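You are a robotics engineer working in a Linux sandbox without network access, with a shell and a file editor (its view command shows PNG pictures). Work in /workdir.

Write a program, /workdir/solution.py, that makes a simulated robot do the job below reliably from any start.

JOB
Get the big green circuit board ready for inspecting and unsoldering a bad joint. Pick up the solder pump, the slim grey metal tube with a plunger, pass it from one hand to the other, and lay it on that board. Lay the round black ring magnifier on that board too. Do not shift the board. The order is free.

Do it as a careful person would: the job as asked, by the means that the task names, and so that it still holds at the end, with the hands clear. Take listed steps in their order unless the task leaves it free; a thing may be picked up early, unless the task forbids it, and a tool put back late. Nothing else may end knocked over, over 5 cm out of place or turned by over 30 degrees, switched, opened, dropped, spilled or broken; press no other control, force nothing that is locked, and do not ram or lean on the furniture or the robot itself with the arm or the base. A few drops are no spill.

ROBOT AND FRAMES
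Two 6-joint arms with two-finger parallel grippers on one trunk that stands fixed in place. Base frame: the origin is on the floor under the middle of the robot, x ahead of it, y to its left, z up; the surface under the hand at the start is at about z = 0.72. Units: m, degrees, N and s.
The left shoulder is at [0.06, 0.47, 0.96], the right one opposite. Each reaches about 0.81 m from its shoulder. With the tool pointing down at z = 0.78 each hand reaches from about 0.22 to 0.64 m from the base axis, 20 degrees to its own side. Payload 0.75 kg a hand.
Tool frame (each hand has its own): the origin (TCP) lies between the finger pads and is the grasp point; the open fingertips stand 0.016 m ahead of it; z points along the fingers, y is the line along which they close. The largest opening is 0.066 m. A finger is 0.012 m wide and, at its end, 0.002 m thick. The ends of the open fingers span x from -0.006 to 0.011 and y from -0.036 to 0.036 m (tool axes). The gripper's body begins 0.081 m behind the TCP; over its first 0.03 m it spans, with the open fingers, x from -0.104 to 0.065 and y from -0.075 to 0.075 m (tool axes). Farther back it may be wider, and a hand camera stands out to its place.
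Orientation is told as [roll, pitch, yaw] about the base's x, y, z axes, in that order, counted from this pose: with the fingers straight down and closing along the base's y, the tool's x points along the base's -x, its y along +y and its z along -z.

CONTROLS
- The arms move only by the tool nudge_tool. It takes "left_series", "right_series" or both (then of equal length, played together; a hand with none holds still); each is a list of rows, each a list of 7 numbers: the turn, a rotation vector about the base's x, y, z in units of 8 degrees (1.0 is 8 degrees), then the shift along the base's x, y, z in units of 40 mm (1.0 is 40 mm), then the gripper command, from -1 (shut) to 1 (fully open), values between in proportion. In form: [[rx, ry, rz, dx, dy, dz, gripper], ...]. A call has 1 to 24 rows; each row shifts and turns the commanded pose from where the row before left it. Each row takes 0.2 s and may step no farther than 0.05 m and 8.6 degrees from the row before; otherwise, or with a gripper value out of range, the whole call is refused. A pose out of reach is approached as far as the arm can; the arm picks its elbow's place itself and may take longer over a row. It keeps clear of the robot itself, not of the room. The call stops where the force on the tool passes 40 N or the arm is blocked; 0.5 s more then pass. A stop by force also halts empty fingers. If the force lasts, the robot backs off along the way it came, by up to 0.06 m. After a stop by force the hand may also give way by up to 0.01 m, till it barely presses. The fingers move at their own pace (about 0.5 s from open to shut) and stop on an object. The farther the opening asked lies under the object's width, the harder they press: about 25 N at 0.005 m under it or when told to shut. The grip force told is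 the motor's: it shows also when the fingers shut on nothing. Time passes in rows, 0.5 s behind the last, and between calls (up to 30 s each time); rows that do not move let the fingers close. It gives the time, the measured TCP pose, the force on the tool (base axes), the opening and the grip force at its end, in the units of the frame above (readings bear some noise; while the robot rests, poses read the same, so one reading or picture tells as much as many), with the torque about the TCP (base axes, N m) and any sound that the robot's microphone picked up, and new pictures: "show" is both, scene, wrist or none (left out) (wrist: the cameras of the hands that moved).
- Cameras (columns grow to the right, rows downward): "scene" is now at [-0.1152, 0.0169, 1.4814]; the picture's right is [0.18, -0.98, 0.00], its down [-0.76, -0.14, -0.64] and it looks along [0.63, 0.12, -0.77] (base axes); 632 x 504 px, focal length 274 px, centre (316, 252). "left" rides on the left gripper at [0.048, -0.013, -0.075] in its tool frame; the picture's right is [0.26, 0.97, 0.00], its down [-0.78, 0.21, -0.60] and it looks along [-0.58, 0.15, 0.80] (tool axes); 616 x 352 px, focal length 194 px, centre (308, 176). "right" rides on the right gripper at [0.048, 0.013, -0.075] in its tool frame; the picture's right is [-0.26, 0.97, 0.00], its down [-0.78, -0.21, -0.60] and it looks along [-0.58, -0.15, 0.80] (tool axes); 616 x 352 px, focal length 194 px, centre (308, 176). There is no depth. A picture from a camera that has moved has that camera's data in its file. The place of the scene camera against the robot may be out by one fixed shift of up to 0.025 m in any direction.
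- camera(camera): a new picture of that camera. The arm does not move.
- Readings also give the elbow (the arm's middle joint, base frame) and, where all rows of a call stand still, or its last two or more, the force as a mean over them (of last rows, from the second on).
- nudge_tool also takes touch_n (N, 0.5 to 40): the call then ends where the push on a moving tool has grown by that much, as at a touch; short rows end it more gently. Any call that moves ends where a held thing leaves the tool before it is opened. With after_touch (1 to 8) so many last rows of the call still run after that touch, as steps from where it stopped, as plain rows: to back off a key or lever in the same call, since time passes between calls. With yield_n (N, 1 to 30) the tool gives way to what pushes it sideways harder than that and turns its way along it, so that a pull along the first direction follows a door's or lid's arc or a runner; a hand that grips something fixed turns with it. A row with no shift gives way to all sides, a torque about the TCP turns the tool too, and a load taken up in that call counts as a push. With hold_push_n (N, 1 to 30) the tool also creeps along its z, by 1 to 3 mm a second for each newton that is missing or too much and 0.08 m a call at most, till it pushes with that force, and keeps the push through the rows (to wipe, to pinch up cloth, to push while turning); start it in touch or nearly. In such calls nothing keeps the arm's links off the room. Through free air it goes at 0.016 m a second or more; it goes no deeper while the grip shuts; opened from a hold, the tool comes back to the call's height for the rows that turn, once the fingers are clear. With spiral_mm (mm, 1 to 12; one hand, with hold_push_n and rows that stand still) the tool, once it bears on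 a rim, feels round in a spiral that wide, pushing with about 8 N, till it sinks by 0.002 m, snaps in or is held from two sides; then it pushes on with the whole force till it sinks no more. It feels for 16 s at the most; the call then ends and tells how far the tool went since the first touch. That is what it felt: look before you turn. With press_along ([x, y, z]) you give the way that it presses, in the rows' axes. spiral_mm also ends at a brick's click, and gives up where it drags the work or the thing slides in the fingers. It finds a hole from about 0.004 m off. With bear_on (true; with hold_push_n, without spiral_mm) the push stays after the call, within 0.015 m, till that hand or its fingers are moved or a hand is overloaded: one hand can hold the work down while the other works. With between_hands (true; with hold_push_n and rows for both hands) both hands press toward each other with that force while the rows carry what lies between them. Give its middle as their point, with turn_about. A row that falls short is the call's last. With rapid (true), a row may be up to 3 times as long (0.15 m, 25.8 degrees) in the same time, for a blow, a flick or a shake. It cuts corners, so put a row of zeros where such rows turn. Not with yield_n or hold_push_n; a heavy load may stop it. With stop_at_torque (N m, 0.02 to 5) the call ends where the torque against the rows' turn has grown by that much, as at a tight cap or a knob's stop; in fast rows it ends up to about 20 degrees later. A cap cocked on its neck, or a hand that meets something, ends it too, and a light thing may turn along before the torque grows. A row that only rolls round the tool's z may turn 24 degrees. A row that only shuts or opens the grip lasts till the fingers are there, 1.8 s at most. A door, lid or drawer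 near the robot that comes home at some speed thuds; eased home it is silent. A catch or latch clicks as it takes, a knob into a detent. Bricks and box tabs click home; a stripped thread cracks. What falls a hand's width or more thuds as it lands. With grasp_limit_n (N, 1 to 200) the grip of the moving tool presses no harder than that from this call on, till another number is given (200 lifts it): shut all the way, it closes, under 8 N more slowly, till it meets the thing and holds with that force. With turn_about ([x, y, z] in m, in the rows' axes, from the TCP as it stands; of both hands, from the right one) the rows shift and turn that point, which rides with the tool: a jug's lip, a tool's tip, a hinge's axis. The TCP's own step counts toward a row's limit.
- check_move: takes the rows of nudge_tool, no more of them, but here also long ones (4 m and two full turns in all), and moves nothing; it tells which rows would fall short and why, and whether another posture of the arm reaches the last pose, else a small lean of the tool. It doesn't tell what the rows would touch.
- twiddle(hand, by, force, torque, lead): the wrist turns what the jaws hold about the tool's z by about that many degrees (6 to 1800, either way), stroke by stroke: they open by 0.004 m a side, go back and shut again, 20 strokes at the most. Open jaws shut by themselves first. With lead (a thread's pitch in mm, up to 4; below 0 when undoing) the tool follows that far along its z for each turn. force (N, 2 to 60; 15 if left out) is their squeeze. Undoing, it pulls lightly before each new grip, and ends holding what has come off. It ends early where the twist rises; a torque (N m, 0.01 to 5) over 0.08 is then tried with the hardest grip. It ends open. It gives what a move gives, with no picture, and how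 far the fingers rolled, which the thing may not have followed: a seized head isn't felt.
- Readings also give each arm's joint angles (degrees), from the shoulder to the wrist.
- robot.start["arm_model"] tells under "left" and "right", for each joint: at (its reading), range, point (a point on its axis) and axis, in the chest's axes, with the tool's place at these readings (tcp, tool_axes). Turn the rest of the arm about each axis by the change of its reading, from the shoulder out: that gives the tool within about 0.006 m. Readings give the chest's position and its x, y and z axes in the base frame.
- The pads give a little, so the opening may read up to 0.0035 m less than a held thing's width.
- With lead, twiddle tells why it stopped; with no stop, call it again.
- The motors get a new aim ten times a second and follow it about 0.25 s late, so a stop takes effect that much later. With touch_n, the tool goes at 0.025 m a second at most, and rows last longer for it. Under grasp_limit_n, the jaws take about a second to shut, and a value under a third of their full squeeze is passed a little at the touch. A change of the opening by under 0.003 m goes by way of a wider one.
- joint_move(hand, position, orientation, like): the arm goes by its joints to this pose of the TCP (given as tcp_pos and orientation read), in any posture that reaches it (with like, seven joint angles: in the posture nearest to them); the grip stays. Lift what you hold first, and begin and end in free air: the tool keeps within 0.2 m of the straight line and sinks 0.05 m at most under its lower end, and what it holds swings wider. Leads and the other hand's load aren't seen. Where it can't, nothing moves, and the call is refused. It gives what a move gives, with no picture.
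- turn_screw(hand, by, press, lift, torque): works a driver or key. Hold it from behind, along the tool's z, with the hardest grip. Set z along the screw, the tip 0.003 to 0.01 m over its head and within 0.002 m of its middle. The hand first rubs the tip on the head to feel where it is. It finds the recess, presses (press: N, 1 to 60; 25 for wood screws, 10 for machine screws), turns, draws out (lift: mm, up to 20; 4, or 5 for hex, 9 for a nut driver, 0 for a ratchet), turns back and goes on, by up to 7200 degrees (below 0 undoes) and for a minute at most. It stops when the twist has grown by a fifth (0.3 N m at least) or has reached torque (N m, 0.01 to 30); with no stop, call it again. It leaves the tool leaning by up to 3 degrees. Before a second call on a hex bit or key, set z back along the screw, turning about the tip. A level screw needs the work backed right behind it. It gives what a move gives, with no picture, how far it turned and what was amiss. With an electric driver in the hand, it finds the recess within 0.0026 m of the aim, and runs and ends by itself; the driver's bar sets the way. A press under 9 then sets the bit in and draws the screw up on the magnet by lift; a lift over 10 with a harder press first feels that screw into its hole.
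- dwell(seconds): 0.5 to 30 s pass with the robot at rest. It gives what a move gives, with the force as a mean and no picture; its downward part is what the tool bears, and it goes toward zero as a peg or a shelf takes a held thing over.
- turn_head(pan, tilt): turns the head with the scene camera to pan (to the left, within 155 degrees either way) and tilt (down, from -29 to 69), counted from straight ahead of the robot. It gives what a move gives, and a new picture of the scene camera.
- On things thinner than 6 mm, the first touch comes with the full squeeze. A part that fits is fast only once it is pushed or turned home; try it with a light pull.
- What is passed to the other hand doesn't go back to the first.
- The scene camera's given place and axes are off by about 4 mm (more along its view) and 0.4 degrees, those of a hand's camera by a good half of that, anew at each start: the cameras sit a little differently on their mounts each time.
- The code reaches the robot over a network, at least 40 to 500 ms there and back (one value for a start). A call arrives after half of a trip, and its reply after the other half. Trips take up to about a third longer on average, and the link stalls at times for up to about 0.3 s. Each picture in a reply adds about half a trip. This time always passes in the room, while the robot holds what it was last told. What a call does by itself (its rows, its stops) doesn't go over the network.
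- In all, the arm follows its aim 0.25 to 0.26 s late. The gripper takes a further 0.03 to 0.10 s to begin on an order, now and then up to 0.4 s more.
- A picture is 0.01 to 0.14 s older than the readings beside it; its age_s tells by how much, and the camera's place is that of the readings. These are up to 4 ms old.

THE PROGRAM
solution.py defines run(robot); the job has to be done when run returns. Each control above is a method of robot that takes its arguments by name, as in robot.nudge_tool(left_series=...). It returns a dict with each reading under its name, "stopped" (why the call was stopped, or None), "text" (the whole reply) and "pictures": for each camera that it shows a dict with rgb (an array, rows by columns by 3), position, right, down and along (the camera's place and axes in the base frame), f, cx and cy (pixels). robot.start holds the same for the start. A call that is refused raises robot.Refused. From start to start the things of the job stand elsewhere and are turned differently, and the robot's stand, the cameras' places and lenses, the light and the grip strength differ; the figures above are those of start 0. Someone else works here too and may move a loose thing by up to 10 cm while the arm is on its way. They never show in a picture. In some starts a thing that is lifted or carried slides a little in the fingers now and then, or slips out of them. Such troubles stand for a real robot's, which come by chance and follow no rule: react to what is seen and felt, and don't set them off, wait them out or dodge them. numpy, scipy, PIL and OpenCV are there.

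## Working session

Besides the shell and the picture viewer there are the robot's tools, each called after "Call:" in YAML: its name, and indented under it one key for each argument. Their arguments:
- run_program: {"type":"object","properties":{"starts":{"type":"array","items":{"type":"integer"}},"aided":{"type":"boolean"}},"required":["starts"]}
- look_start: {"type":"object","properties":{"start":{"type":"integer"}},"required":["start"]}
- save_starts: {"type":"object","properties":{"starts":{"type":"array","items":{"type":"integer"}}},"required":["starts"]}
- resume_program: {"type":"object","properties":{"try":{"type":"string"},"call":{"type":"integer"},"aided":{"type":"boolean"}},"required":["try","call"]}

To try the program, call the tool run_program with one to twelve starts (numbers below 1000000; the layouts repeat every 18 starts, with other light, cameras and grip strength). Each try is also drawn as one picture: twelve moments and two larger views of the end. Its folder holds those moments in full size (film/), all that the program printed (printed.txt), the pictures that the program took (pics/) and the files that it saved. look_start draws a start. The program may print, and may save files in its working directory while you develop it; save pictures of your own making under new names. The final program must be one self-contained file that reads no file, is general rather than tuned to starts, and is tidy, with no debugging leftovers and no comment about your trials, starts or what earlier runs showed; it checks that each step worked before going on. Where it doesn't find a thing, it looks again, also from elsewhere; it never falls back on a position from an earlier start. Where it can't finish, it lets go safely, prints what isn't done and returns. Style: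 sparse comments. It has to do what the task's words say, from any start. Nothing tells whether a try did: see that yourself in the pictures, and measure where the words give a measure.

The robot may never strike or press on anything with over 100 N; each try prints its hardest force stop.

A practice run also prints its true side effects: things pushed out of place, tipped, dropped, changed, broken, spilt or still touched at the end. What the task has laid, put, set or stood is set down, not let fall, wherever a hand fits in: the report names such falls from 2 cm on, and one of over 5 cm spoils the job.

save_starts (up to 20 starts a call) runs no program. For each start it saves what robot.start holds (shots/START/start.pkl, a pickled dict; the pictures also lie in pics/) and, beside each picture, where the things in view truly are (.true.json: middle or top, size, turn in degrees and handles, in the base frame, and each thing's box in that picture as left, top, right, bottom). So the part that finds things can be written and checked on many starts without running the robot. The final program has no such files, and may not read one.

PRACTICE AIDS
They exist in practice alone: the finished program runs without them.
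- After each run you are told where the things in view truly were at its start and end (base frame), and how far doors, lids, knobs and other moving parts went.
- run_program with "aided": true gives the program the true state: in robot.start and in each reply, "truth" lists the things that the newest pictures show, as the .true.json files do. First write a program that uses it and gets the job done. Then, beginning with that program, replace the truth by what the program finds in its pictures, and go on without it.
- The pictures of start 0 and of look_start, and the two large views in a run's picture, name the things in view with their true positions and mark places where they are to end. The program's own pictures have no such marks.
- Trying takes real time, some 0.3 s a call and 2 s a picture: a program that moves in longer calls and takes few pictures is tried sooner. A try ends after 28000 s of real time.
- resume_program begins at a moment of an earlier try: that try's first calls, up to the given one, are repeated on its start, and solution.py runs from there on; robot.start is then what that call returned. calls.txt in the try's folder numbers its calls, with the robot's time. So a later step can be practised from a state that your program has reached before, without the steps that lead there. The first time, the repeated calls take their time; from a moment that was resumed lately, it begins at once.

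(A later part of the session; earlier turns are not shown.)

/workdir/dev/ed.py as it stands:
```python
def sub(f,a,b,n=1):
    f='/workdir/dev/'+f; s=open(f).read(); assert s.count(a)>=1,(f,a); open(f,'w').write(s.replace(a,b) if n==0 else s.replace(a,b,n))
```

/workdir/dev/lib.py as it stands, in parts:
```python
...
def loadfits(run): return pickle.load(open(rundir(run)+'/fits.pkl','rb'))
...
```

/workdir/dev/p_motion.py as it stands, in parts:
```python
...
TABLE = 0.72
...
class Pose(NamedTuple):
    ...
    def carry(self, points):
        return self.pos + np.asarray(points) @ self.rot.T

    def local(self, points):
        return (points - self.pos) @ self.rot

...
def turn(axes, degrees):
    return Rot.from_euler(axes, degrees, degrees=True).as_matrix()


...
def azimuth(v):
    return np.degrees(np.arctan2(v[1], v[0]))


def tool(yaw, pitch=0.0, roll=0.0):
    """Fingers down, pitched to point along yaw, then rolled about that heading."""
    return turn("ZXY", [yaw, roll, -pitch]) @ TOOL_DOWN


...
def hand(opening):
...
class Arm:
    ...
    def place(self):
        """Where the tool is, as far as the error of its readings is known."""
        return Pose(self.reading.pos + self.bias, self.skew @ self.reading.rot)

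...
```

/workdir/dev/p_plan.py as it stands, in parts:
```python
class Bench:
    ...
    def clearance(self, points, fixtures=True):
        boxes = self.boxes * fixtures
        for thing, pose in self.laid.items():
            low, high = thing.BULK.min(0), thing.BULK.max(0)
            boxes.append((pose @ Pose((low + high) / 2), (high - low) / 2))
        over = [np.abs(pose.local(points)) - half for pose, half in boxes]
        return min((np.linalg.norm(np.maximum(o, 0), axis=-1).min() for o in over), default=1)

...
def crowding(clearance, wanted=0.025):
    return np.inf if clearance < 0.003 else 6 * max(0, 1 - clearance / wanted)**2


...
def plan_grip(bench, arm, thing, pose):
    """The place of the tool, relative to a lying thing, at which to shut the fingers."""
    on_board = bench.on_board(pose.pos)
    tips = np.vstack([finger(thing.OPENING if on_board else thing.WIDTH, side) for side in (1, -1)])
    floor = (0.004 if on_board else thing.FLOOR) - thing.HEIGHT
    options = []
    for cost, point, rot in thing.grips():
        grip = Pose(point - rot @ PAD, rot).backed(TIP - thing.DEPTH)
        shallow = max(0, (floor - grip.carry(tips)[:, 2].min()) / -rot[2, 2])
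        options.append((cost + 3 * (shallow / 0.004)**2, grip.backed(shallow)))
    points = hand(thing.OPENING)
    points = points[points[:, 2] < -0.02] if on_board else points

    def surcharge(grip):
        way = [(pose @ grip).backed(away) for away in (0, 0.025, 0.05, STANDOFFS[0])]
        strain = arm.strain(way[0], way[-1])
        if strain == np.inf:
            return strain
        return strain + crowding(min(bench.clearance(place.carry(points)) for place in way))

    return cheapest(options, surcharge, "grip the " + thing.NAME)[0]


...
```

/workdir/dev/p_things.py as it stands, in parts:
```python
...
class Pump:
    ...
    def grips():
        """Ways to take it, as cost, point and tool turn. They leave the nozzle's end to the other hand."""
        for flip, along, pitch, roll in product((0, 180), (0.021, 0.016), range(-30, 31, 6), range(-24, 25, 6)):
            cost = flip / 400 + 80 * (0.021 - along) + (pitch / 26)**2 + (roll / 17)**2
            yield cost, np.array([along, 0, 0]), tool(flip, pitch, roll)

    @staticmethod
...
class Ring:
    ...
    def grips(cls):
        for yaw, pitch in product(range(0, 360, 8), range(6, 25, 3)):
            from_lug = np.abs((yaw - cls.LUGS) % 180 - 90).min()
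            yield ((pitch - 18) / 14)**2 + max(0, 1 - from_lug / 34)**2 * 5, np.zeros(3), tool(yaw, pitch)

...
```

```bash
cd /workdir/dev; cat p_job.py; cat dbg.py; cat build.sh
```

```text
class Job:
    def __init__(self, robot):
        self.robot, self.body = robot, Body(robot)
        self.arms = self.body.arms
        self.bench = self.taker = None
        self.last_seen, self.origin, self.laid = {}, {}, {}

    def other(self, arm):
        return self.arms[arm is self.arms[0]]

    def travel(self, arm, goal, *via, show=False):
        """Takes the hand to goal, as high as it takes to keep it and its load clear on the way."""
        points, start = arm.bulk(), arm.place
        for height in np.arange(TABLE + 0.08, TABLE + 0.34, 0.02):
            stops = [place.raised(height) for place in (start, *via, goal)]
            way = [place for a, b in zip(stops, stops[1:]) for place in arm.between(a, b, np.linspace(0, 1, 9))]
            swept = np.vstack([place.carry(points) for place in way])
            if swept[:, 2].min() > TABLE + 0.05 and self.bench.clearance(swept) > 0.035:
                break
        if height > start.pos[2] + 0.005:
            self.body.move(arm, stops[0], step=0.02)
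        return self.body.move(arm, *stops[1:], *[goal] * bool(height > goal.pos[2]), step=0.025, show=show)

    @staticmethod
    def home(arm):
        side = SIDES[arm.side]
        return Pose(np.array([0.36, 0.36 * side, 1.02]), tool(-10 * side, 0, -30 * side))

    def park(self, arm):
        if np.linalg.norm(arm.place.pos - self.home(arm).pos) > 0.06:
            self.travel(arm, self.home(arm))

    def find_board(self):
        if self.bench:
            for arm in self.arms:
                self.park(arm)
        pictures = self.body.play({arm: arm.rows([self.home(arm)], 0.025) for arm in self.arms}, True)
        places = lattice([0.25, -0.4, TABLE + Board.HEIGHT], [0.75, 0.4, TABLE + Board.HEIGHT], Board.SPACING)
        fits = []
        for pan, tilt in ((0, 48), (-15, 40), (15, 56)):
            view = View(self.robot.turn_head(pan=pan, tilt=tilt)["pictures"]["scene"])
            fits += [Fit(view, Board, Pose(guess.pos, guess.rot @ turn("ZYX", [flip, *Board.SLOPE])),
                         ways([0.012, 0.012, 0.005], [0.5, 0.5, 3]))
                     for guess in view.scan(Board, places, Board.HALO, 2) for flip in (0, 180)]
            fit = max(fits, key=lambda fit: fit.score, default=None)
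            note('board', [round(float(f.score), 2) for f in fits])  # dbg
            if fit and fit.score > 0.5:
                break
        if not fit or fit.score < 0.35:
            raise Trouble("the circuit board is not to be seen")
        board = Pose(np.r_[fit.pose.pos[:2], TABLE + Board.HEIGHT],
                     turn("ZYX", [azimuth(fit.pose.rot[:, 0]), *Board.SLOPE]))
        self.bench = Bench(board, self.laid)
        for arm in self.arms:
            self.look(arm, pictures)

    def look(self, arm, pictures):
        """The view from this hand, after gauging the arm against the board where that shows."""
        board, load = self.bench.board, [arm.hold.carry(arm.thing.BULK)] if arm.thing else []
        view = View(pictures[arm.side], arm, *load)
        if view.extent(Board, board) > 12:
            fit = Fit(view, Board, board, arm.doubt(board.pos))
            if fit.score > 0.33:
                arm.gauge(fit.pose, board, fit.doubt)
            dbg(self, fit, fit.score > 0.33)  # dbg
        return View(pictures[arm.side], arm)

    def merit(self, fit):
        """On the plain table, clutter round a fit makes it suspect; on the patterned board, a pattern within it."""
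        plain = fit.shape.CORE if self.bench.on_board(fit.pose.pos) else fit.shape.HALO
        unrest = fit.view.unrest(plain, fit.pose.pos[None], fit.pose.rot[None])[0]
        return fit.score - 0.7 * unrest - (fit.seen < 0.4)

    def sight(self, view, thing, pose):
        """The fit of a thing that seems to lie about there; a hand's camera may be nearer, farther or askew."""
        guess = self.bench.lying(thing, pose.pos, azimuth(pose.rot[:, 0]))
        loose = float(bool(view.arm))
        nearer = np.r_[0.04 * loose * (view.camera.pos - guess.pos), 0, 0, 0]
        fit = Fit(view, thing, guess, np.vstack([nearer, ways([0.007, 0.004, 0], [3 * loose, 3 * loose, 5], guess.rot)]))
        dbg(self, fit, self.merit(fit) > thing.SURE)  # dbg
        return fit

    def spot(self, view, thing, middle, extent):
        """Fits of what looks most like the thing round that point, the best first."""
        table, board = self.bench.places(thing, middle, extent)
        guesses = view.scan(thing, table, thing.HALO, 3) + view.scan(thing, board, thing.CORE, 3 if view.arm else 0)
        fits = [max((self.sight(view, thing, guess @ end) for end in thing.ENDS), key=self.merit) for guess in guesses]
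        return sorted(fits, key=self.merit, reverse=True)

    def hints(self, thing):
        """Points worth a close look: where it was last, what the head sees, then all over the bench."""
        if thing in self.last_seen:
            yield self.last_seen.pop(thing)
        for pan, tilt in ((0, 48), (10, 56)):
            for arm in self.arms:
                self.park(arm)
            view = View(self.robot.turn_head(pan=pan, tilt=tilt)["pictures"]["scene"])
            fits = self.spot(view, thing, np.array([0.46, 0]), np.array([0.24, 0.56]))
            fits.sort(key=lambda fit: 0.4 * np.linalg.norm(fit.pose.pos - self.bench.board.pos) - self.merit(fit))
            yield from (fit.pose.carry(thing.MIDDLE) for fit in fits[:2])
        yield self.bench.board.carry(thing.SPOT)
        for y, x in product((-0.36, -0.2, 0.2, 0.36), (0.38, 0.55)):
            yield np.array([x, y, TABLE])

    def reacher(self, thing, point):
        """The arm on that side; once the pump is passed, the taker keeps it as far as it reaches."""
        def distance(arm):
            return np.linalg.norm((point - arm.shoulder)[:2])

        if thing is Pump and self.taker and (distance(self.taker) < 0.7 or self.bench.on_board(point)):
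            return self.taker
        return min(self.arms, key=distance)

    def view_of(self, arm, point):
        self.park(self.other(arm))
        place = plan_look(self.bench, arm, point)
        arm.opening = OPEN
        return self.look(arm, self.travel(arm, place, show=True))

    def find(self, thing):
        """The pose of the thing, taken from a close view that has it in the middle."""
        for hint in self.hints(thing):
            for _ in range(3):
                point = self.bench.lying(thing, hint, 0).pos
                try:
                    view = self.view_of(self.reacher(thing, point), point)
                except Unplanned:
                    break
                fit = next(iter(self.spot(view, thing, point, 0.16)), None)
                if not fit or self.merit(fit) < 0.8 * thing.SURE:
                    break
                hint = fit.pose.carry(thing.MIDDLE)
                if np.linalg.norm((hint - point)[:2]) < 0.05:
                    if self.merit(fit) < thing.SURE:
                        break
                    self.last_seen[thing] = hint
                    return self.bench.lying(thing, fit.pose.pos, thing.heading(view, fit.pose))
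        raise Trouble("the " + thing.NAME + " is not to be seen")

    def follow(self, view, thing, pose, doubt):
        """The pose of a thing that is being closed in on. Someone may have moved it meanwhile."""
        fit = Fit(view, thing, pose, np.vstack([doubt, ways([0.005, 0.003, 0], [0, 0, 2], pose.rot)]))
        dbg(self, fit, fit.score > 0.45)  # dbg
        if fit.score < 0.45:
            raise Trouble("the " + thing.NAME + " is no longer where it was")
        yaw = azimuth((fit.pose if thing is Pump else pose).rot[:, 0])
        return Pose(fit.pose.pos, self.bench.lying(thing, pose.pos, yaw).rot)

    def pick(self, arm, thing, pose):
        self.park(self.other(arm))
        self.origin.setdefault(thing, pose.carry(thing.MIDDLE))
        arm.opening = thing.OPENING
        for _ in range(3):
            before, grip = pose, plan_grip(self.bench, arm, thing, pose)
            view = self.look(arm, self.travel(arm, (pose @ grip).backed(STANDOFFS[0]), show=True))
            pose = self.follow(view, thing, pose, 1.3 * arm.doubt(pose.pos))
            if np.linalg.norm((pose.pos - before.pos)[:2]) < 0.012:
                break
        for standoff in STANDOFFS[1:]:
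            view = View(self.body.move(arm, (pose @ grip).backed(standoff), show=True)[arm.side], arm)
            pose = self.follow(view, thing, pose, ways([0.002, 0.002, 0.003], [2.5, 2.5, 0]))
        place = pose @ grip
        self.body.move(arm, place.backed(0.004), step=0.006)
        short = arm.place.local(place.pos)[2]
        note('  grip miss', np.round(arm.place.local(place.pos) * 1000, 1))  # dbg
        if short > 0.01:
            raise Trouble("the fingers met something on the way down")
        arm.opening = thing.WIDTH + 0.008
        self.body.move(arm, place.backed(max(short - 0.006, 0)), step=0.003)
        note('  grip miss', np.round(arm.place.local(place.pos) * 1000, 1), self.robot.log[-1][2][arm.side + '_ft_force'])  # dbg
        self.body.jaws(arm, 0)
        if not thing.GRIPS[0] < arm.width < thing.GRIPS[1]:
            raise Trouble("the fingers missed the " + thing.NAME)
        arm.take(thing, pose)
        out = np.zeros(3) if self.bench.on_board(pose.pos) else plan_way_out(self.bench, arm)
        way = [0.008 * UP, 0.01 * UP + out] * bool(out.any()) + [0.04 * UP + out]
        self.body.move(arm, *map(arm.place.moved, way))

    def check_hold(self, arm, pictures=None):
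        """Measures how the thing sits in the fingers."""
        view, thing = self.look(arm, pictures or self.robot.camera(camera=arm.side)["pictures"]), arm.thing
        if arm.width < 0.003:
            raise Trouble("the " + thing.NAME + " slipped out")
        guess = arm.place @ arm.hold
        doubt = ways([0.006, 0.0015, 0.003], [1.5, 7, 1.5], arm.place.rot)
        fit = Fit(view, thing, guess, levered(doubt, guess.pos - arm.place.pos))
        dbg(self, fit, fit.score > 0.4, True)  # dbg
        if fit.score > 0.4:
            arm.hold = arm.place.inverse() @ fit.pose

    def hand_over(self, giver):
        taker = self.other(giver)
        self.check_hold(giver)
        for _ in range(3):
            if not 0.009 < giver.hold.local(PAD)[0] < 0.05:
                self.set_down(giver)
                raise Trouble("the solder pump left no room for the other hand")
            hold, (give, grip) = giver.hold, plan_meeting(self.bench, giver, taker)
            self.check_hold(giver, self.travel(giver, give.moved(0.025 * UP), show=True))
            if np.linalg.norm(giver.hold.pos - hold.pos) < 0.005 and abs(Pump.pitch(giver.hold) - Pump.pitch(hold)) < 7:
                break
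        self.check_hold(giver, self.body.move(giver, give, show=True))
        mishap(self, giver, 'meet')  # dbg
        pump = held = giver.place @ giver.hold
        doubt = np.vstack([giver.doubt(held.pos), ways([0.003, 0.002, 0.002], [0, 2, 2], held.rot)])
        taker.opening = 0.05
        self.travel(taker, (pump @ grip).backed(0.12))
        for standoff in (0.07, 0.03, 0.01):
            view = self.look(taker, self.body.move(taker, (pump @ grip).backed(standoff), show=True))
            fit = Fit(view, Pump, held, np.vstack([doubt, taker.doubt(held.pos)]))
            dbg(self, fit, fit.score > 0.38)  # dbg
            if fit.score < 0.38 or giver.width < Pump.GRIPS[0]:
                raise Trouble("the taking hand does not see the solder pump")
            pump = fit.pose
        for _ in range(2):
            self.body.move(taker, pump @ grip, step=0.006)
            miss = taker.place.local((pump @ grip).pos)
            note('  take miss', np.round(miss * 1000, 1))  # dbg
            if np.abs(miss).max() < 0.0025:
                break
        self.body.jaws(taker, 0)
        if not Pump.GRIPS[0] < taker.width < Pump.GRIPS[1]:
            raise Trouble("the taking hand missed the solder pump")
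        taker.take(Pump, pump)
        giver.thing, self.taker = None, taker
        self.body.jaws(giver, 0.05)
        self.body.move(giver, giver.place.backed(0.09), step=0.02)
        self.park(giver)

    def lay(self, arm, ground, spots, *via):
        """Lowers the thing by sight till it all but touches, so that nothing presses on the ground."""
        def strayed():
            return ground is self.bench.board and arm.gauged is not arm.reading

        thing = arm.thing
        mishap(self, arm, 'before ' + thing.NAME)  # dbg
        self.check_hold(arm)
        rest = plan_rest(self.bench, arm, ground, spots)
        self.check_hold(arm, self.travel(arm, rest.moved(0.045 * UP), *(Pose(p, rest.rot) for p in via), show=True))
        if strayed():
            self.find_board()
            raise Trouble("the circuit board was not where it had been seen")
        mishap(self, arm, 'over ' + thing.NAME)  # dbg
        rest = plan_rest(self.bench, arm, ground, spots)
        self.check_hold(arm, self.body.move(arm, rest.moved(0.025 * UP), show=True))
        for _ in range(8):
            if strayed():
                raise Trouble("the circuit board gives way")
            room = arm.room(ground)
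            note('  room %.1f' % (room * 1000))  # dbg
            if room < 0.0025:
                break
            down = min(room, max(0.7 * room, 0.004))
            self.check_hold(arm, self.body.move(arm, arm.place.moved(-down * UP), step=0.006, show=True))
        else:
            raise Trouble("the " + thing.NAME + " does not come down")
        pose = arm.place @ arm.hold
        arm.thing, self.last_seen[thing] = None, pose.carry(thing.MIDDLE)
        self.body.jaws(arm, arm.width + RELEASE)
        self.body.move(arm, arm.place.moved(0.06 * UP))
        return pose

    def set_down(self, arm):
        """Puts the held thing back on the table where it came from."""
        spot = self.origin[arm.thing] * [1, 1, 0]
        away = unit((spot - self.bench.tub.pos) * [1, 1, 0])
        self.lay(arm, Pose(TABLE * UP), [(40 * far, spot + far * away) for far in (0, 0.02, 0.04)])

    def lay_on_board(self, arm):
        thing, board = arm.thing, self.bench.board
        spots = [(0, thing.SPOT)] + [(0.5 + 40 * np.linalg.norm(spot - thing.SPOT), spot) for spot in Board.BORNE]
        round_tub = board.local(arm.place.pos)[1] > 0.1
        via = [np.r_[board.carry([-0.17, 0.17, 0])[:2], TABLE]] * bool(round_tub)
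        self.laid[thing] = self.lay(arm, board, spots, *via)
        self.inspect(arm)

    def inspect(self, arm):
        """Checks that all that was laid lies on the board."""
        middle = np.mean([pose.carry(thing.MIDDLE) for thing, pose in self.laid.items()], axis=0)
        view = self.view_of(arm, middle)
        for thing, pose in list(self.laid.items()):
            fit = self.sight(view, thing, pose)
            if fit.score < 0.45:
                fit = next(iter(self.spot(view, thing, pose.pos, 0.08)), fit)
            if fit.score > 0.45 and self.bench.on_board(fit.pose.carry(thing.MIDDLE), 0.015):
                self.laid[thing] = fit.pose
            else:
                del self.laid[thing]
                print("The", thing.NAME, "is not seen on the board.")

    def recover(self):
        """Takes the hands back into free air; a hand that holds nothing opens."""
        for arm in sorted(self.arms, key=lambda arm: bool(arm.thing)):
            if arm.thing:
                self.body.jaws(arm, 0)
            if arm.thing and arm.width < 0.003:
                self.last_seen[arm.thing], arm.thing = arm.place.pos, None
            if not arm.thing and arm.opening == 0:
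                self.body.jaws(arm, max(arm.width + RELEASE, 0.036))
            if arm.place.pos[2] < TABLE + 0.22:
                self.body.move(arm, arm.place.moved(0.04 * UP) if arm.thing else arm.place.backed(0.06))
            if self.other(arm).thing:
                self.park(arm)

    def put(self, thing):
        """Brings the thing onto the board, taking up the work wherever a mishap has left it."""
        arm = next((arm for arm in self.arms if arm.thing), None)
        if not arm:
            pose = self.find(thing)
            arm = self.reacher(thing, pose.pos)
            try:
                self.pick(arm, thing, pose)
            except Unplanned:
                if thing is Pump and not self.taker or not self.bench.on_board(pose.carry(thing.MIDDLE), 0.015):
                    raise
                self.laid[thing] = pose
                return
        if thing is Pump and arm is not self.taker:
            self.hand_over(arm)
            arm = self.taker
        self.lay_on_board(arm)

    def attempt(self, step, *arguments):
        try:
            return step(*arguments)
        except Trouble as trouble:
            print("Setback:", trouble)
            note('## SETBACK', len(self.robot.log) - 1, trouble)  # dbg
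        for _ in range(3):
            with suppress(Trouble):
                return self.recover()

    def work(self):
        self.find_board()
        for thing in (Pump, Ring) * 2:
            for _ in range(6):
                if thing not in self.laid:
                    self.attempt(self.put, thing)
            for arm in self.arms:
                if arm.thing:
                    self.attempt(self.set_down, arm)
            if any(arm.thing for arm in self.arms):
                raise Trouble("the " + thing.NAME + " cannot be set down")
        for arm in self.arms:
            self.attempt(self.park, arm)


def run(robot):
    robot = Rec(robot)  # dbg
    job = Job(robot)
    try:
        job.work()
    except Trouble as trouble:
        print("Stopped:", trouble)
    finally:  # dbg
        dbg_end(job)  # dbg
    for thing in (Pump, Ring):
        if thing not in job.laid:
            print("Not done: the", thing.NAME, "does not lie on the board.")


import pickle
NOTES = []
def note(*a): NOTES.append(' '.join(map(str,a)))
class Rec:
    def __init__(s,robot):
        s._r=robot; s.start=robot.start; s.Refused=robot.Refused; s.log=[('start',{},robot.start)]; s.fits=[]; NOTES.clear()
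    def __getattr__(s,n):
        f=getattr(s._r,n)
        def g(**k):
            r=f(**k); s.log.append((n,k,r)); return r
        return g
def dbg(job, fit, good, held=False):
    view,shape=fit.view,fit.shape
    k=len(job.robot.log)-1; arm=view.arm; side=arm.side if arm else 'scene'
    txt='%d %s %s %.2f u%.2f s%.2f z%.1f%s'%(k,side[0],shape.NAME.split()[-1][:4],fit.score,fit.unrest,fit.seen,fit.surprise,'' if good else ' BAD')
    if shape is Board: more='bias %s skew %s'%(np.round(arm.bias*1000,1),np.round(Rot.from_matrix(arm.skew).as_rotvec(degrees=True),1))
    elif held: h=arm.place.inverse()@fit.pose; more='hold %s s %.1f pitch %.1f w %.1f'%(np.round(h.pos*1000,1),h.local(PAD)[0]*1000,shape.pitch(h),arm.width*1000)
    else: more='at %s yaw %.0f d %s'%(np.round(fit.pose.pos*1000),azimuth(fit.pose.rot[:,0]),np.round((fit.pose.pos-fit.guess.pos)*1000,1))
    note(txt,more)
    px,_,w=view.outline(shape,fit.pose.pos[None],fit.pose.rot[None])
    job.robot.fits.append(dict(k=k,side=side,shape=shape.NAME,txt=txt,px=px[0][w[0]>0],good=good,pose=tuple(fit.pose),guess=tuple(fit.guess),doubt=fit.doubt,place=tuple(arm.place) if arm else None,score=fit.score,unrest=fit.unrest,seen=fit.seen,held=bool(held),camera=tuple(view.camera),arm=dict(bias=arm.bias,skew=arm.skew,spread=arm.spread,gauged=tuple(arm.gauged)) if arm else None))
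def dbg_end(job):
    open('dbg.txt','w').write('\n'.join(NOTES)+'\n')
    pickle.dump(job.robot.log,open('log.pkl','wb')); pickle.dump((job.robot.fits,tuple(job.bench.board) if job.bench else None),open('fits.pkl','wb'))

MISHAPS=[]
def mishap(job,arm,tag):
    if tag in MISHAPS:
        MISHAPS.remove(tag); note('## TEST DROP',tag,len(job.robot.log))
        job.body.jaws(arm,arm.width+0.012); job.body.jaws(arm,0)
#!/bin/bash
# build.sh [final]
cd /workdir/dev
if [ "$1" = final ]; then cat p_motion.py p_view.py p_things.py p_plan.py p_job.py | grep -v '# dbg$' > ../solution.py
else cat p_motion.py p_view.py p_things.py p_plan.py p_job.py dbg.py > ../solution.py; fi
python -m py_compile ../solution.py && wc -l ../solution.py; rm -rf ../__pycache__
```

```bash
cd /workdir/dev; cat cov.py; echo ------; cat t.py; echo ------; cat lib.py; echo -----; cat sp.py; echo ----; cat show.py; cat ed.py; ls ../runs | tail -30
```

```text
from lib import *
rng=np.random.default_rng(1); s=start(0); thing={'pump':Pump,'ring':Ring}[sys.argv[1]]; N=int(sys.argv[2]); res=[]; T=[]
while len(res)<N:
    c=np.array([rng.choice([.453,.503,.553]),rng.choice([-.017,-.067,-.117]),.801]); bench=Bench(Pose(c,turn('ZYX',[-16,1,2.5])),{})
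    u,v=(rng.uniform(-.15,.1),rng.uniform(-.14,-.05)) if thing is Pump else (rng.uniform(-.2,.1),rng.uniform(0.03,.2))
    p=bench.board.carry([u,v,0]); p[2]=TABLE; pose=bench.lying(thing,p,rng.uniform(0,360))
    pts=pose.carry(thing.BULK)
    if (np.abs(bench.tub.local(pts)[:,:2]).max(1)<0.089).any() or p[0]<c[0]-.19: continue
    arm=Arm('right' if thing is Pump else 'left',s); NOTES.clear(); t0=time.time()
    under=0.088-abs(v) if thing is Pump else min(0.088-v,0.172+u)
    try:
        g=plan_grip(bench,arm,thing,pose); cost=float(NOTES[-1].split()[-1]); e=Rot.from_matrix(g.rot@TOOL_DOWN).as_euler('ZXY',degrees=True)
        arm.reading=pose@g; arm.thing=thing; arm.hold=g.inverse(); depth=TIP+g.inverse().carry(g.carry(PAD)*thing.AXIS)[2]*-1
        try: plan_way_out(bench,arm); ok=1
        except Unplanned: ok=0.5
        res.append((under,ok,cost,g.carry(PAD)[0],abs(e[2]),abs(e[1]),depth,bench.clearance((pose@g).carry(hand(thing.OPENING)))))
    except Unplanned: res.append((under,0,*[np.nan]*6))
    T.append(time.time()-t0)
R=np.array(res)
for lo in np.arange(-.06,.05,.015):
    m=(R[:,0]>=lo)&(R[:,0]<lo+.015); g=m&(R[:,1]>0)
    if g.any(): print('under %3.0f n%3d grip %.2f out %.2f cost %.1f regrasp %.2f pitch %.0f roll %.0f depth min %.1f med %.1f clear min %.0f med %.0f'%(lo*1000,m.sum(),g.sum()/m.sum(),(R[m,1]==1).mean(),np.median(R[g,2]),(R[g,3]<.009).mean(),np.median(R[g,4]),np.median(R[g,5]),R[g,6].min()*1000,np.median(R[g,6])*1000,R[g,7].min()*1000,np.median(R[g,7])*1000))
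    elif m.any(): print('under %3.0f n%3d none'%(lo*1000,m.sum()))
print('time max %.1f'%max(T))
------
from lib import *
print(len(hand(0.04)))
for i in range(18):
    s=start(i); T=truth(i); c=np.array(T['green circuit board']['centre'])
    bench=Bench(Pose(np.r_[c[:2],0.801],turn('ZYX',[-16,1,2.5])),{})
    L,R=Arm('left',s),Arm('right',s)
    import io,contextlib
    out=[]; t0=time.time(); NOTES.clear()
    def ang(rot):
        e=Rot.from_matrix(rot@TOOL_DOWN).as_euler('ZXY',degrees=True); return '(%4.0f p%3.0f r%3.0f)'%(e[0],-e[2],e[1])
    buf=io.StringIO()
    with contextlib.redirect_stdout(buf):
      for arm,thing in ((R,Pump),(L,Ring)):
        t=T[thing.NAME]; pose=bench.lying(thing,np.array(t['centre']),t['yaw']+(180 if thing is Pump else 158))
        try:
            plan_look(bench,arm,pose.pos)
            g=plan_grip(bench,arm,thing,pose); place=pose@g
            out.append(ang(g.rot if thing is Pump else place.rot)+' c%.0f sl%.0f'%(1000*bench.clearance(place.carry(hand(thing.OPENING))),arm.slack(place)))
            arm.reading=place; arm.thing=thing; arm.hold=g.inverse()
            out.append('out %.0f'%(1000*np.linalg.norm(plan_way_out(bench,arm))))
            if thing is Pump:
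                give,grip=plan_meeting(bench,R,L); take=give@R.hold@grip
                out.append('meet'+ang(take.rot)+'z%.3f'%take.pos[2]); L.thing=Pump; L.hold=grip.inverse(); arm=L
            spots=[(0,thing.SPOT)]+[(0.5+40*np.linalg.norm(spot-thing.SPOT),spot) for spot in Board.BORNE]
            rest=plan_rest(bench,arm,bench.board,spots); p=rest@arm.hold
            out.append('lay'+ang(bench.board.rot.T@rest.rot)+str(np.round(bench.board.local(p.carry(thing.MIDDLE))*1000).astype(int)))
            bench.laid[thing]=p; L.thing=None
        except Trouble as e: out.append(str(e))
    print(i,*out,'|',*[l.split()[-1] for l in NOTES],'t%.1f'%(time.time()-t0))
------
import pickle,json,glob,os,time,sys
from PIL import Image
for _f in ('p_motion','p_view','p_things','p_plan','p_job','dbg'):
    exec(compile(open(f'/workdir/dev/{_f}.py').read(),_f+'.py','exec'))
np.set_printoptions(precision=4,suppress=True,linewidth=200)
def start(i): return pickle.load(open(f'/workdir/shots/{i}/start.pkl','rb'))
def truth(i):
    T={}
    for c in ('scene','left','right'):
        for t in json.load(open(f'/workdir/shots/{i}/pics/000_{c}.true.json'))['things']: T.setdefault(t['name'],t)
    return T
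def rundir(run): return sorted(glob.glob(f'/workdir/runs/*{run}'))[-1]
def loadlog(run): return [e[-1] for e in pickle.load(open(rundir(run)+'/log.pkl','rb'))]
def loadfits(run): return pickle.load(open(rundir(run)+'/fits.pkl','rb'))
def armat(log,k,side):
    a=Arm(side,log[0])
    a.read(next(r for r in log[k::-1] if side+'_tcp_pos' in r)); return a
def tru(log,k,name):
    for r in log[k::-1]:
        for t in r.get('truth') or []:
            if t['name']==name: return t
def dots(o,px,col,scale=1):
    for p in px:
        if abs(p).max()<3000: cv2.circle(o,tuple(int(x) for x in ((p+.5)*scale-.5)*8),7,col,-1,cv2.LINE_AA,3)
def draw(pic,view,items,gamma=0.7,scale=1,crop=None,label=''):
    o=(255*(pic['rgb']/255.)**gamma).astype('u1')
    m=view.image[...,3]<0.5; o[m]=o[m]*0.7+np.array([0,0,60])
    o=cv2.resize(o,None,fx=scale,fy=scale,interpolation=cv2.INTER_CUBIC)
    for shape,pose,col in items:
        px,n,w=view.outline(shape,pose[0][None],pose[1][None]); dots(o,px[0][w[0]>0],col,scale)
    if crop is not None:
        c=view.project(crop[0])*scale; o=cv2.getRectSubPix(o,(crop[1],crop[1]),tuple(float(x) for x in np.round(c)))
    cv2.putText(o,label,(3,o.shape[0]-5),0,0.45,(255,255,0),1)
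    return o
def sheet(ims,cols,out='/workdir/dev/m.png'):
    h=max(i.shape[0] for i in ims); w=max(i.shape[1] for i in ims)
    W=np.zeros((h*((len(ims)+cols-1)//cols),w*cols,3),'u1')
    for k,i in enumerate(ims): W[k//cols*h:k//cols*h+i.shape[0],k%cols*w:k%cols*w+i.shape[1]]=i
    Image.fromarray(W).save(out)
PAL=[(220,0,0),(0,150,0),(0,0,230),(200,130,0),(160,0,180),(0,160,170),(90,90,90),(255,100,160),(120,180,0),(0,0,0),(130,70,20),(80,140,255)]
def scatter(groups,xl,yl,title='',size=(300,300),grid=(1,1)):
    w,h=size; o=np.full((h,w,3),255,'u1'); X=lambda x:int((x-xl[0])/(xl[1]-xl[0])*w); Y=lambda y:int(h-(y-yl[0])/(yl[1]-yl[0])*h)
    for x in np.arange(np.ceil(xl[0]/grid[0])*grid[0],xl[1],grid[0]): cv2.line(o,(X(x),0),(X(x),h),(120,)*3 if abs(x)<1e-9 else (220,)*3); cv2.putText(o,'%g'%round(x,3),(X(x)+1,h-3),0,0.3,(0,0,0),1)
    for y in np.arange(np.ceil(yl[0]/grid[1])*grid[1],yl[1],grid[1]): cv2.line(o,(0,Y(y)),(w,Y(y)),(120,)*3 if abs(y)<1e-9 else (220,)*3); cv2.putText(o,'%g'%round(y,3),(2,Y(y)-1),0,0.3,(0,0,0),1)
    for i,(xs,ys) in enumerate(groups):
        for x,y in zip(xs,ys): cv2.circle(o,(X(np.clip(x,*xl)),Y(np.clip(y,*yl))),2,PAL[i%12],-1)
    cv2.putText(o,title,(30,14),0,0.45,(0,0,0),1); cv2.rectangle(o,(0,0),(w-1,h-1),(0,0,0)); return o
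-----
# whole spot test: sp.py pump|ring board|table GLOB part
from ds import *
class R: pass
thing={'pump':Pump,'ring':Ring}[sys.argv[1]]
V=[v for v in views(sys.argv[3],thing,sys.argv[2]) if v[3].camera.pos[2]>0.9 and v[2]!='scene' and np.linalg.norm(v[3].camera.pos-v[5].pos)>0.19]
V=V[::max(1,len(V)//int(sys.argv[4]))]; T=[];F=[];H=[]
for name,k,side,view,bench,pose,pic in V:
    r=R(); r.start=start(0); r.log=[0]; r.fits=[]; job=Job(r); job.bench=bench
    fits=job.spot(view,thing,pose.pos,0.16); e=[np.linalg.norm((f.pose.carry(thing.MIDDLE)-pose.carry(thing.MIDDLE))[:2]) for f in fits]
    t=[f for f,x in zip(fits,e) if x<.025]; T.append(job.merit(t[0]) if t else -1); F.append(max([job.merit(f) for f,x in zip(fits,e) if x>=.025],default=-1))
    dy=(thing.heading(view,t[0].pose)-azimuth(pose.rot[:,0])+(22 if thing is Ring else 0)+180)%360-180 if t else 999; H.append(abs(dy))
    if T[-1]<max(F[-1],thing.SURE)+.03 or abs(dy)>15: print(name,k,side,'true %.2f false %.2f dyaw %.0f'%(T[-1],F[-1],dy),'score %.2f seen %.2f'%(t[0].score,t[0].seen) if t else '',np.round(fits[0].pose.pos*1000))
print(sys.argv[1:3],len(T),'true p0,10,50',np.round(np.percentile(T,[0,10,50]),2),'false p50,90,100',np.round(np.percentile(F,[50,90,100]),2),'yaw ok',(np.array(H)<15).sum())
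----
# show.py run first last : wrist pictures with the fitted outlines
from lib import *
run=sys.argv[1]; ks=[int(x) for x in sys.argv[2:]]
log=loadlog(run); fits,_=loadfits(run); ims=[]
for k in (range(ks[0],ks[1]+1) if len(ks)==2 else ks):
    for side,pic in (log[k].get('pictures') or {}).items() if k<len(log) else []:
        o=np.ascontiguousarray((255*(pic['rgb']/255.)**0.7).astype('u1')); y=14
        mine=[f for f in fits if f['k']==k and f['side']==side]
        for f in mine: dots(o,f['px'],(255,0,0) if f['good'] else (0,0,255))
        if side=='scene': o=np.ascontiguousarray(o[100:452,8:624])
        for t in [f['txt'] for f in mine] or [f'{k} {side}']: cv2.putText(o,t,(3,352-y),0,0.5,(255,255,0),1); y+=16
        ims.append(o)
sheet(ims[:15],3)
def sub(f,a,b,n=1):
    f='/workdir/dev/'+f; s=open(f).read(); assert s.count(a)>=1,(f,a); open(f,'w').write(s.replace(a,b) if n==0 else s.replace(a,b,n))
009_start40
009_start41
009_start42
010_start36
010_start37
010_start39
010_start40
010_start42
011_start37
011_start39
011_start43
011_start44
011_start45
011_start46
012_start47
012_start48
013_start47
013_start49
013_start50
014_start39
015_start49
016_start49
017_start38
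017_start41
017_start51
017_start52
017_start53
017_start55
017_start58
017_start64
```

```bash
cd /workdir; cat runs/017_start55/printed.txt; cut -c1-150 runs/017_start55/dbg.txt | head -90; ls runs/017_start55
```

```text
Setback: stopped in row 7 (right hand): the held thing left the tool; the commanded pose is now the measured one
Setback: found no way to grip the solder pump
Setback: found no way to grip the solder pump
Setback: found no way to grip the solder pump
Setback: found no way to grip the solder pump
Setback: found no way to grip the solder pump
Setback: found no way to grip the solder pump
Setback: found no way to grip the solder pump
Setback: found no way to grip the solder pump
Setback: found no way to grip the solder pump
Setback: found no way to grip the solder pump
Setback: found no way to grip the solder pump
Not done: the solder pump does not lie on the board.
board [0.51, 0.64, 0.25, 0.28]
2 l boar 0.37 u0.52 s0.63 z1.2 bias [-14.2  -4.5  -0. ] skew [ 1.3  1.5 -1.6]
2 r boar 0.70 u0.61 s0.78 z2.0 bias [-23.7   9.2  -0.5] skew [-3.7  0.6  1.3]
3 s pump 0.64 u0.18 s1.00 z0.6 at [ 417. -202.  730.] yaw 152 d [1.9 1.2 0. ]
3 s pump 0.67 u0.25 s1.00 z1.1 at [ 390. -185.  730.] yaw -33 d [-0.2  4.4  0. ]
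3 s pump 0.75 u0.32 s1.00 z0.9 at [ 379. -176.  730.] yaw -34 d [-1.4 -0.6  0. ]
3 s pump 0.73 u0.32 s1.00 z1.5 at [ 397. -188.  730.] yaw 146 d [-7.7  1.   0. ]
3 s pump 0.62 u0.27 s1.00 z0.1 at [568. 559. 730.] yaw 89 d [ 0.  -0.5  0. ]
3 s pump 0.45 u0.27 s1.00 z0.5 BAD at [568. 585. 730.] yaw -90 d [-0.2 -3.1  0. ]
   plan look there cost 2.80
4 r boar 0.66 u0.64 s0.46 z1.4 bias [-25.5   2.6  -2. ] skew [-2.  -1.   2.2]
4 r pump 0.74 u0.22 s1.00 z1.0 at [ 378. -176.  732.] yaw -34 d [-3.7 -0.1  1.8]
4 r pump 0.58 u0.23 s1.00 z1.7 BAD at [ 395. -189.  736.] yaw 146 d [-10.5   0.2   5.7]
4 r pump 0.38 u0.24 s0.96 z0.9 BAD at [ 415. -202.  732.] yaw 146 d [-1.5  1.7  1.9]
4 r pump 0.75 u0.22 s1.00 z3.1 at [ 378. -176.  733.] yaw -34 d [-14.2  13.2   2.6]
4 r pump 0.38 u0.31 s1.00 z1.7 BAD at [ 520. -129.  733.] yaw -13 d [-7.9  5.   2.7]
4 r pump 0.32 u0.29 s1.00 z1.4 BAD at [ 545. -137.  732.] yaw 166 d [-9.8  3.8  2.2]
4 r pump 0.35 u0.18 s1.00 z0.9 BAD at [ 509. -159.  806.] yaw 165 d [ 2.3 -4.   0. ]
4 r pump 0.31 u0.24 s1.00 z1.0 BAD at [ 479. -150.  806.] yaw -16 d [-0.7 -2.7 -0.9]
4 r pump 0.46 u0.38 s1.00 z0.6 BAD at [496. -87. 810.] yaw 15 d [-3.5 -2.  -0.2]
4 r pump 0.34 u0.34 s1.00 z0.5 BAD at [528. -76. 809.] yaw -163 d [ 0.6  2.  -0.8]
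4 r pump 0.27 u0.26 s0.91 z1.2 BAD at [527. -48. 812.] yaw 163 d [ 5.9 -3.8  0.5]
4 r pump 0.30 u0.22 s1.00 z1.0 BAD at [496. -42. 813.] yaw -15 d [ 2. -6.  1.]
   plan grip the solder pump cost 4.72
5 r boar 0.60 u0.50 s0.17 z0.7 bias [-27.9   3.5  -4.4] skew [-1.9 -0.8  2.5]
5 r pump 0.74 u0.22 s0.92 z0.7 at [ 378. -176.  732.] yaw -35 d [0.2 0.2 1.6]
6 r pump 0.74 u0.23 s0.89 z0.4 at [ 379. -176.  732.] yaw -35 d [ 0.9 -0.3  0.6]
7 r pump 0.74 u0.29 s0.86 z0.3 at [ 380. -176.  732.] yaw -34 d [ 0.7 -0.  -0.3]
  grip miss [-0.4  0.4  4.2]
  grip miss [ 0.  -0.  -0.1] [-11.0, -6.2, 7.3]
   plan lift it clear cost 0.40
12 r boar 0.54 u0.50 s0.13 z0.6 bias [-29.3   3.9  -3.9] skew [-2.  -1.   2.6]
12 r pump 0.76 u0.35 s0.62 z1.3 hold [21.1 -1.1 12.2] s 20.5 pitch -7.5 w 19.1
   plan bring the hands together cost 2.34
## SETBACK 13 stopped in row 7 (right hand): the held thing left the tool; the commanded pose is now the measured one
   plan look there cost 2.80
17 r boar 0.66 u0.80 s0.36 z1.0 bias [-24.2   5.   -5.8] skew [-2.1 -1.5  1.8]
17 r pump 0.72 u0.24 s0.98 z0.5 at [ 386. -165.  729.] yaw 13 d [ 1.3  0.8 -0.7]
17 r pump 0.62 u0.23 s0.96 z1.2 at [ 405. -162.  737.] yaw -167 d [-7.5 -4.4  6.5]
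17 r pump 0.63 u0.23 s0.96 z2.9 at [ 405. -163.  739.] yaw -167 d [-21.5  -4.7   8.7]
17 r pump 0.72 u0.24 s0.98 z2.2 at [ 386. -165.  730.] yaw 13 d [-13.4   0.7   0.4]
17 r pump 0.38 u0.33 s1.00 z0.6 BAD at [561. -91. 731.] yaw 165 d [ 2.4 -2.2  1.3]
17 r pump 0.26 u0.36 s1.00 z0.3 BAD at [531. -83. 731.] yaw -14 d [-1.1 -1.9  1.5]
17 r pump 0.38 u0.26 s0.69 z0.7 BAD at [534. -43. 810.] yaw 166 d [ 2.5  4.7 -1.6]
17 r pump 0.39 u0.25 s0.68 z1.1 BAD at [505. -31. 808.] yaw -13 d [ 1.   9.  -3.6]
17 r pump 0.46 u0.40 s1.00 z1.0 BAD at [501. -86. 809.] yaw 17 d [-2.1  3.7 -0.5]
17 r pump 0.34 u0.38 s0.98 z0.7 BAD at [528. -83. 809.] yaw -167 d [-2.3 -1.  -0.5]
17 r pump 0.27 u0.22 s1.00 z1.1 BAD at [ 514. -155.  806.] yaw 167 d [ 3.5 -3.5 -0.9]
17 r pump 0.34 u0.17 s1.00 z1.9 BAD at [ 487. -149.  804.] yaw -14 d [ 3.9 -4.8 -3.3]
## SETBACK 17 found no way to grip the solder pump
   plan look there cost 2.80
19 r boar 0.64 u0.71 s0.45 z1.3 bias [-25.7   2.2  -2.9] skew [-1.9 -1.1  2. ]
19 r pump 0.73 u0.29 s1.00 z0.8 at [ 384. -167.  731.] yaw 13 d [0.  2.6 1.3]
19 r pump 0.63 u0.27 s1.00 z1.3 at [ 403. -163.  738.] yaw -167 d [-8.3 -1.1  7.8]
19 r pump 0.58 u0.29 s1.00 z1.5 BAD at [ 415. -160.  734.] yaw -167 d [-10.6  -4.5   4. ]
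19 r pump 0.74 u0.29 s1.00 z2.1 at [ 384. -167.  732.] yaw 13 d [-14.6  -4.2   2.1]
19 r pump 0.57 u0.46 s1.00 z1.4 BAD at [564. -17. 728.] yaw 26 d [ 5.5 -1.3 -2. ]
19 r pump 0.53 u0.46 s1.00 z1.8 BAD at [585.  -7. 727.] yaw -153 d [ 3.  -4.6 -2.6]
19 r pump 0.45 u0.36 s1.00 z0.7 BAD at [502. -84. 810.] yaw 14 d [-0.9  2.4  0.6]
19 r pump 0.39 u0.36 s1.00 z0.8 BAD at [524. -81. 812.] yaw -168 d [-5.8 -1.8  1.7]
19 r pump 0.41 u0.32 s1.00 z1.1 BAD at [536. -43. 812.] yaw 164 d [5.6 1.4 0.2]
19 r pump 0.30 u0.30 s1.00 z1.4 BAD at [508. -38. 814.] yaw -16 d [ 4.3 -0.5  2.2]
19 r pump 0.26 u0.16 s0.93 z0.5 BAD at [ 482. -150.  807.] yaw -17 d [ 0.5 -1.1  0.6]
19 r pump 0.32 u0.19 s1.00 z1.2 BAD at [ 514. -158.  805.] yaw 161 d [ 5.8 -2.4 -1.6]
## SETBACK 19 found no way to grip the solder pump
   plan look there cost 2.80
21 r boar 0.64 u0.70 s0.44 z0.2 bias [-25.6   2.1  -2.7] skew [-1.8 -1.1  2. ]
21 r pump 0.74 u0.27 s1.00 z0.9 at [ 384. -167.  732.] yaw 13 d [-4.9 -2.9  2. ]
21 r pump 0.62 u0.26 s1.00 z2.0 at [ 403. -164.  740.] yaw -167 d [-13.3  -6.9   9.6]
21 r pump 0.44 u0.36 s1.00 z0.7 BAD at [ 449. -150.  729.] yaw -165 d [ 4.3 -0.5 -1. ]
21 r pump 0.41 u0.35 s1.00 z1.2 BAD at [ 417. -159.  727.] yaw 20 d [-1.  -1.9 -2.7]
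21 r pump 0.57 u0.45 s1.00 z1.5 BAD at [562. -19. 729.] yaw 26 d [ 6.3 -1.3 -0.9]
21 r pump 0.52 u0.46 s1.00 z1.8 BAD at [587.  -7. 727.] yaw -152 d [ 6.7 -3.1 -3.1]
21 r pump 0.48 u0.38 s1.00 z1.0 BAD at [498. -86. 812.] yaw 14 d [-2.7  1.6  2. ]
21 r pump 0.39 u0.38 s1.00 z0.8 BAD at [523. -81. 812.] yaw -168 d [-4.5 -0.6  2.2]
21 r pump 0.29 u0.23 s0.87 z1.1 BAD at [ 489. -152.  809.] yaw -18 d [ 2.9 -2.1  2.1]
21 r pump 0.33 u0.20 s1.00 z0.7 BAD at [ 514. -158.  806.] yaw 162 d [ 0.3 -0.9  0.1]
21 r pump 0.42 u0.31 s1.00 z1.1 BAD at [538. -44. 812.] yaw 164 d [3.  2.4 0.6]
21 r pump 0.39 u0.32 s1.00 z1.3 BAD at [514. -37. 812.] yaw -15 d [5.8 1.4 0.5]
## SETBACK 21 found no way to grip the solder pump
   plan look there cost 2.80
23 r boar 0.64 u0.69 s0.45 z0.2 bias [-25.4   2.   -2.6] skew [-1.8 -1.2  2. ]
23 r pump 0.73 u0.28 s1.00 z0.8 at [ 384. -167.  732.] yaw 13 d [-4.6 -2.7  1.9]
23 r pump 0.61 u0.27 s1.00 z1.4 BAD at [ 407. -162.  734.] yaw -167 d [-8.7 -4.9  4.4]
23 r pump 0.50 u0.28 s1.00 z0.7 BAD at [ 426. -157.  733.] yaw -166 d [-4.6 -0.1  2.6]
23 r pump 0.73 u0.28 s1.00 z2.8 at [ 384. -167.  733.] yaw 13 d [-19.2  -2.4   2.6]
23 r pump 0.42 u0.37 s1.00 z0.8 BAD at [ 503. -125.  729.] yaw 30 d [ 3.1  4.2 -1.4]
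23 r pump 0.34 u0.40 s1.00 z0.3 BAD at [ 523. -115.  730.] yaw -149 d [-1.7  0.2  0.2]
23 r pump 0.39 u0.27 s0.64 z0.8 BAD at [ 509. -158.  807.] yaw -30 d [-5.  -0.2  0.6]
23 r pump 0.28 u0.29 s0.68 z0.4 BAD at [ 538. -173.  805.] yaw 149 d [ 0.2 -1.4 -0.1]
calls.txt
dbg.txt
film
film.png
fits.pkl
log.pkl
pics
printed.txt
solution.py
```

```bash
cd /workdir/dev; python show.py 017_start55 4 12 17; python - <<'E'
from lib import *
f,b=loadfits('017_start55'); b=Pose(*b); print(b.pos, azimuth(b.rot[:,0]))
p=Pose(np.array([.386,-.165,.73]),turn('z',13))
print(b.local(p.carry([[-.0535,0,0],[-.029,0,0],[0,0,0],[.021,0,0],[.0535,0,0],[.093,0,0]])))
E
```

```text
[ 0.4224 -0.0662  0.801 ] -15.974310408102978
[[-0.0534 -0.1339 -0.0662]
 [-0.0319 -0.1221 -0.0663]
 [-0.0066 -0.108  -0.0665]
 [ 0.0118 -0.0978 -0.0666]
 [ 0.0402 -0.0821 -0.0668]
 [ 0.0748 -0.0629 -0.067 ]]
```

View /workdir/dev/m.png

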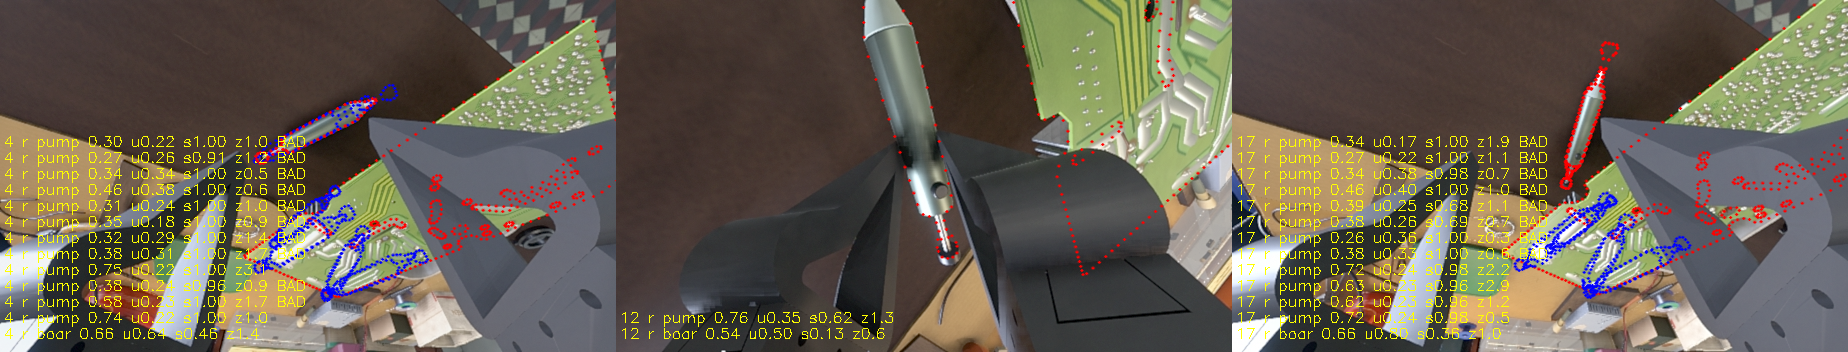

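```bash
cd /workdir/dev; cp -r /workdir/dev/p_*.py /workdir/dev/old/ 2>/dev/null; mkdir -p v22; cp p_*.py v22/; python - <<'E'
from ed import sub
sub('p_things.py','''        """Ways to take it, as cost, point and tool turn. They leave the nozzle's end to the other hand."""
        for flip, along, pitch, roll in product((0, 180), (0.021, 0.016), range(-30, 31, 6), range(-24, 25, 6)):
            cost = flip / 400 + 80 * (0.021 - along) + (pitch / 26)**2 + (roll / 17)**2
            yield cost, np.array([along, 0, 0]), tool(flip, pitch, roll)
''','''        """Ways to take it, as cost, point and tool turn. The cheap ones leave the nozzle's end to the other hand."""
        places = ((0.021, 0), (0.016, 0.4), (0, 7), (-0.02, 7))
        for flip, (along, cost), pitch, roll in product((0, 180), places, range(-54, 55, 6), range(-42, 43, 6)):
            cost += flip / 400 + (pitch / 26)**2 + (roll / 17)**2
            yield cost, np.array([along, 0, 0]), tool(flip, pitch, roll)
''')
sub('p_things.py','range(0, 360, 8), range(6, 25, 3)):','range(0, 360, 8), range(6, 61, 3)):')
sub('p_plan.py','''    points = points[points[:, 2] < -0.02] if on_board else points
''','''    points, housing = points[points[:, 2] < -0.02] if on_board else points, points[points[:, 2] < -0.06]
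''')
sub('p_plan.py','''        return strain + crowding(min(bench.clearance(place.carry(points)) for place in way))
''','''        above = way[0].carry(housing)[:, 2].min() - TABLE - 0.005
        return strain + crowding(min(above, *(bench.clearance(place.carry(points)) for place in way)))
''')
E
(python cov.py pump 150 > /tmp/c1.txt &  python cov.py ring 150 > /tmp/c2.txt; wait); cat /tmp/c1.txt /tmp/c2.txt
```

```text
under -60 n  8 grip 1.00 out 1.00 cost 1.8 regrasp 0.00 pitch 21 roll 6 depth min 7.6 med 9.3 clear min 9 med 18
under -45 n 36 grip 1.00 out 1.00 cost 3.5 regrasp 0.03 pitch 18 roll 12 depth min 6.6 med 8.5 clear min 4 med 14
under -30 n 38 grip 1.00 out 0.97 cost 8.1 regrasp 0.26 pitch 18 roll 18 depth min 4.8 med 7.9 clear min 3 med 11
under -15 n 20 grip 0.80 out 0.80 cost 11.0 regrasp 0.31 pitch 24 roll 18 depth min 4.2 med 8.6 clear min 3 med 6
under   0 n 19 grip 0.26 out 0.26 cost 7.0 regrasp 0.00 pitch 42 roll 6 depth min 9.6 med 11.0 clear min 3 med 4
under  15 n 22 grip 0.09 out 0.09 cost 10.5 regrasp 0.50 pitch 42 roll 9 depth min 11.0 med 11.4 clear min 4 med 5
under  30 n  7 none
time max 0.9
under -60 n  8 grip 0.88 out 0.88 cost 0.2 regrasp 1.00 pitch 18 roll 0 depth min 4.4 med 4.9 clear min 20 med 24
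under -45 n  8 grip 1.00 out 1.00 cost 0.7 regrasp 1.00 pitch 21 roll 0 depth min 4.2 med 4.7 clear min 10 med 18
under -30 n 21 grip 0.90 out 0.90 cost 1.7 regrasp 1.00 pitch 27 roll 0 depth min 3.7 med 4.2 clear min 4 med 16
under -15 n 19 grip 0.84 out 0.84 cost 4.4 regrasp 1.00 pitch 29 roll 0 depth min 3.2 med 4.1 clear min 3 med 8
under   0 n  8 grip 0.50 out 0.50 cost 7.2 regrasp 1.00 pitch 32 roll 0 depth min 3.2 med 4.0 clear min 4 med 5
under  15 n 10 grip 0.20 out 0.20 cost 11.6 regrasp 0.50 pitch 48 roll 0 depth min 3.1 med 3.1 clear min 3 med 3
under  30 n  6 none
under  45 n  2 none
time max 0.3
```

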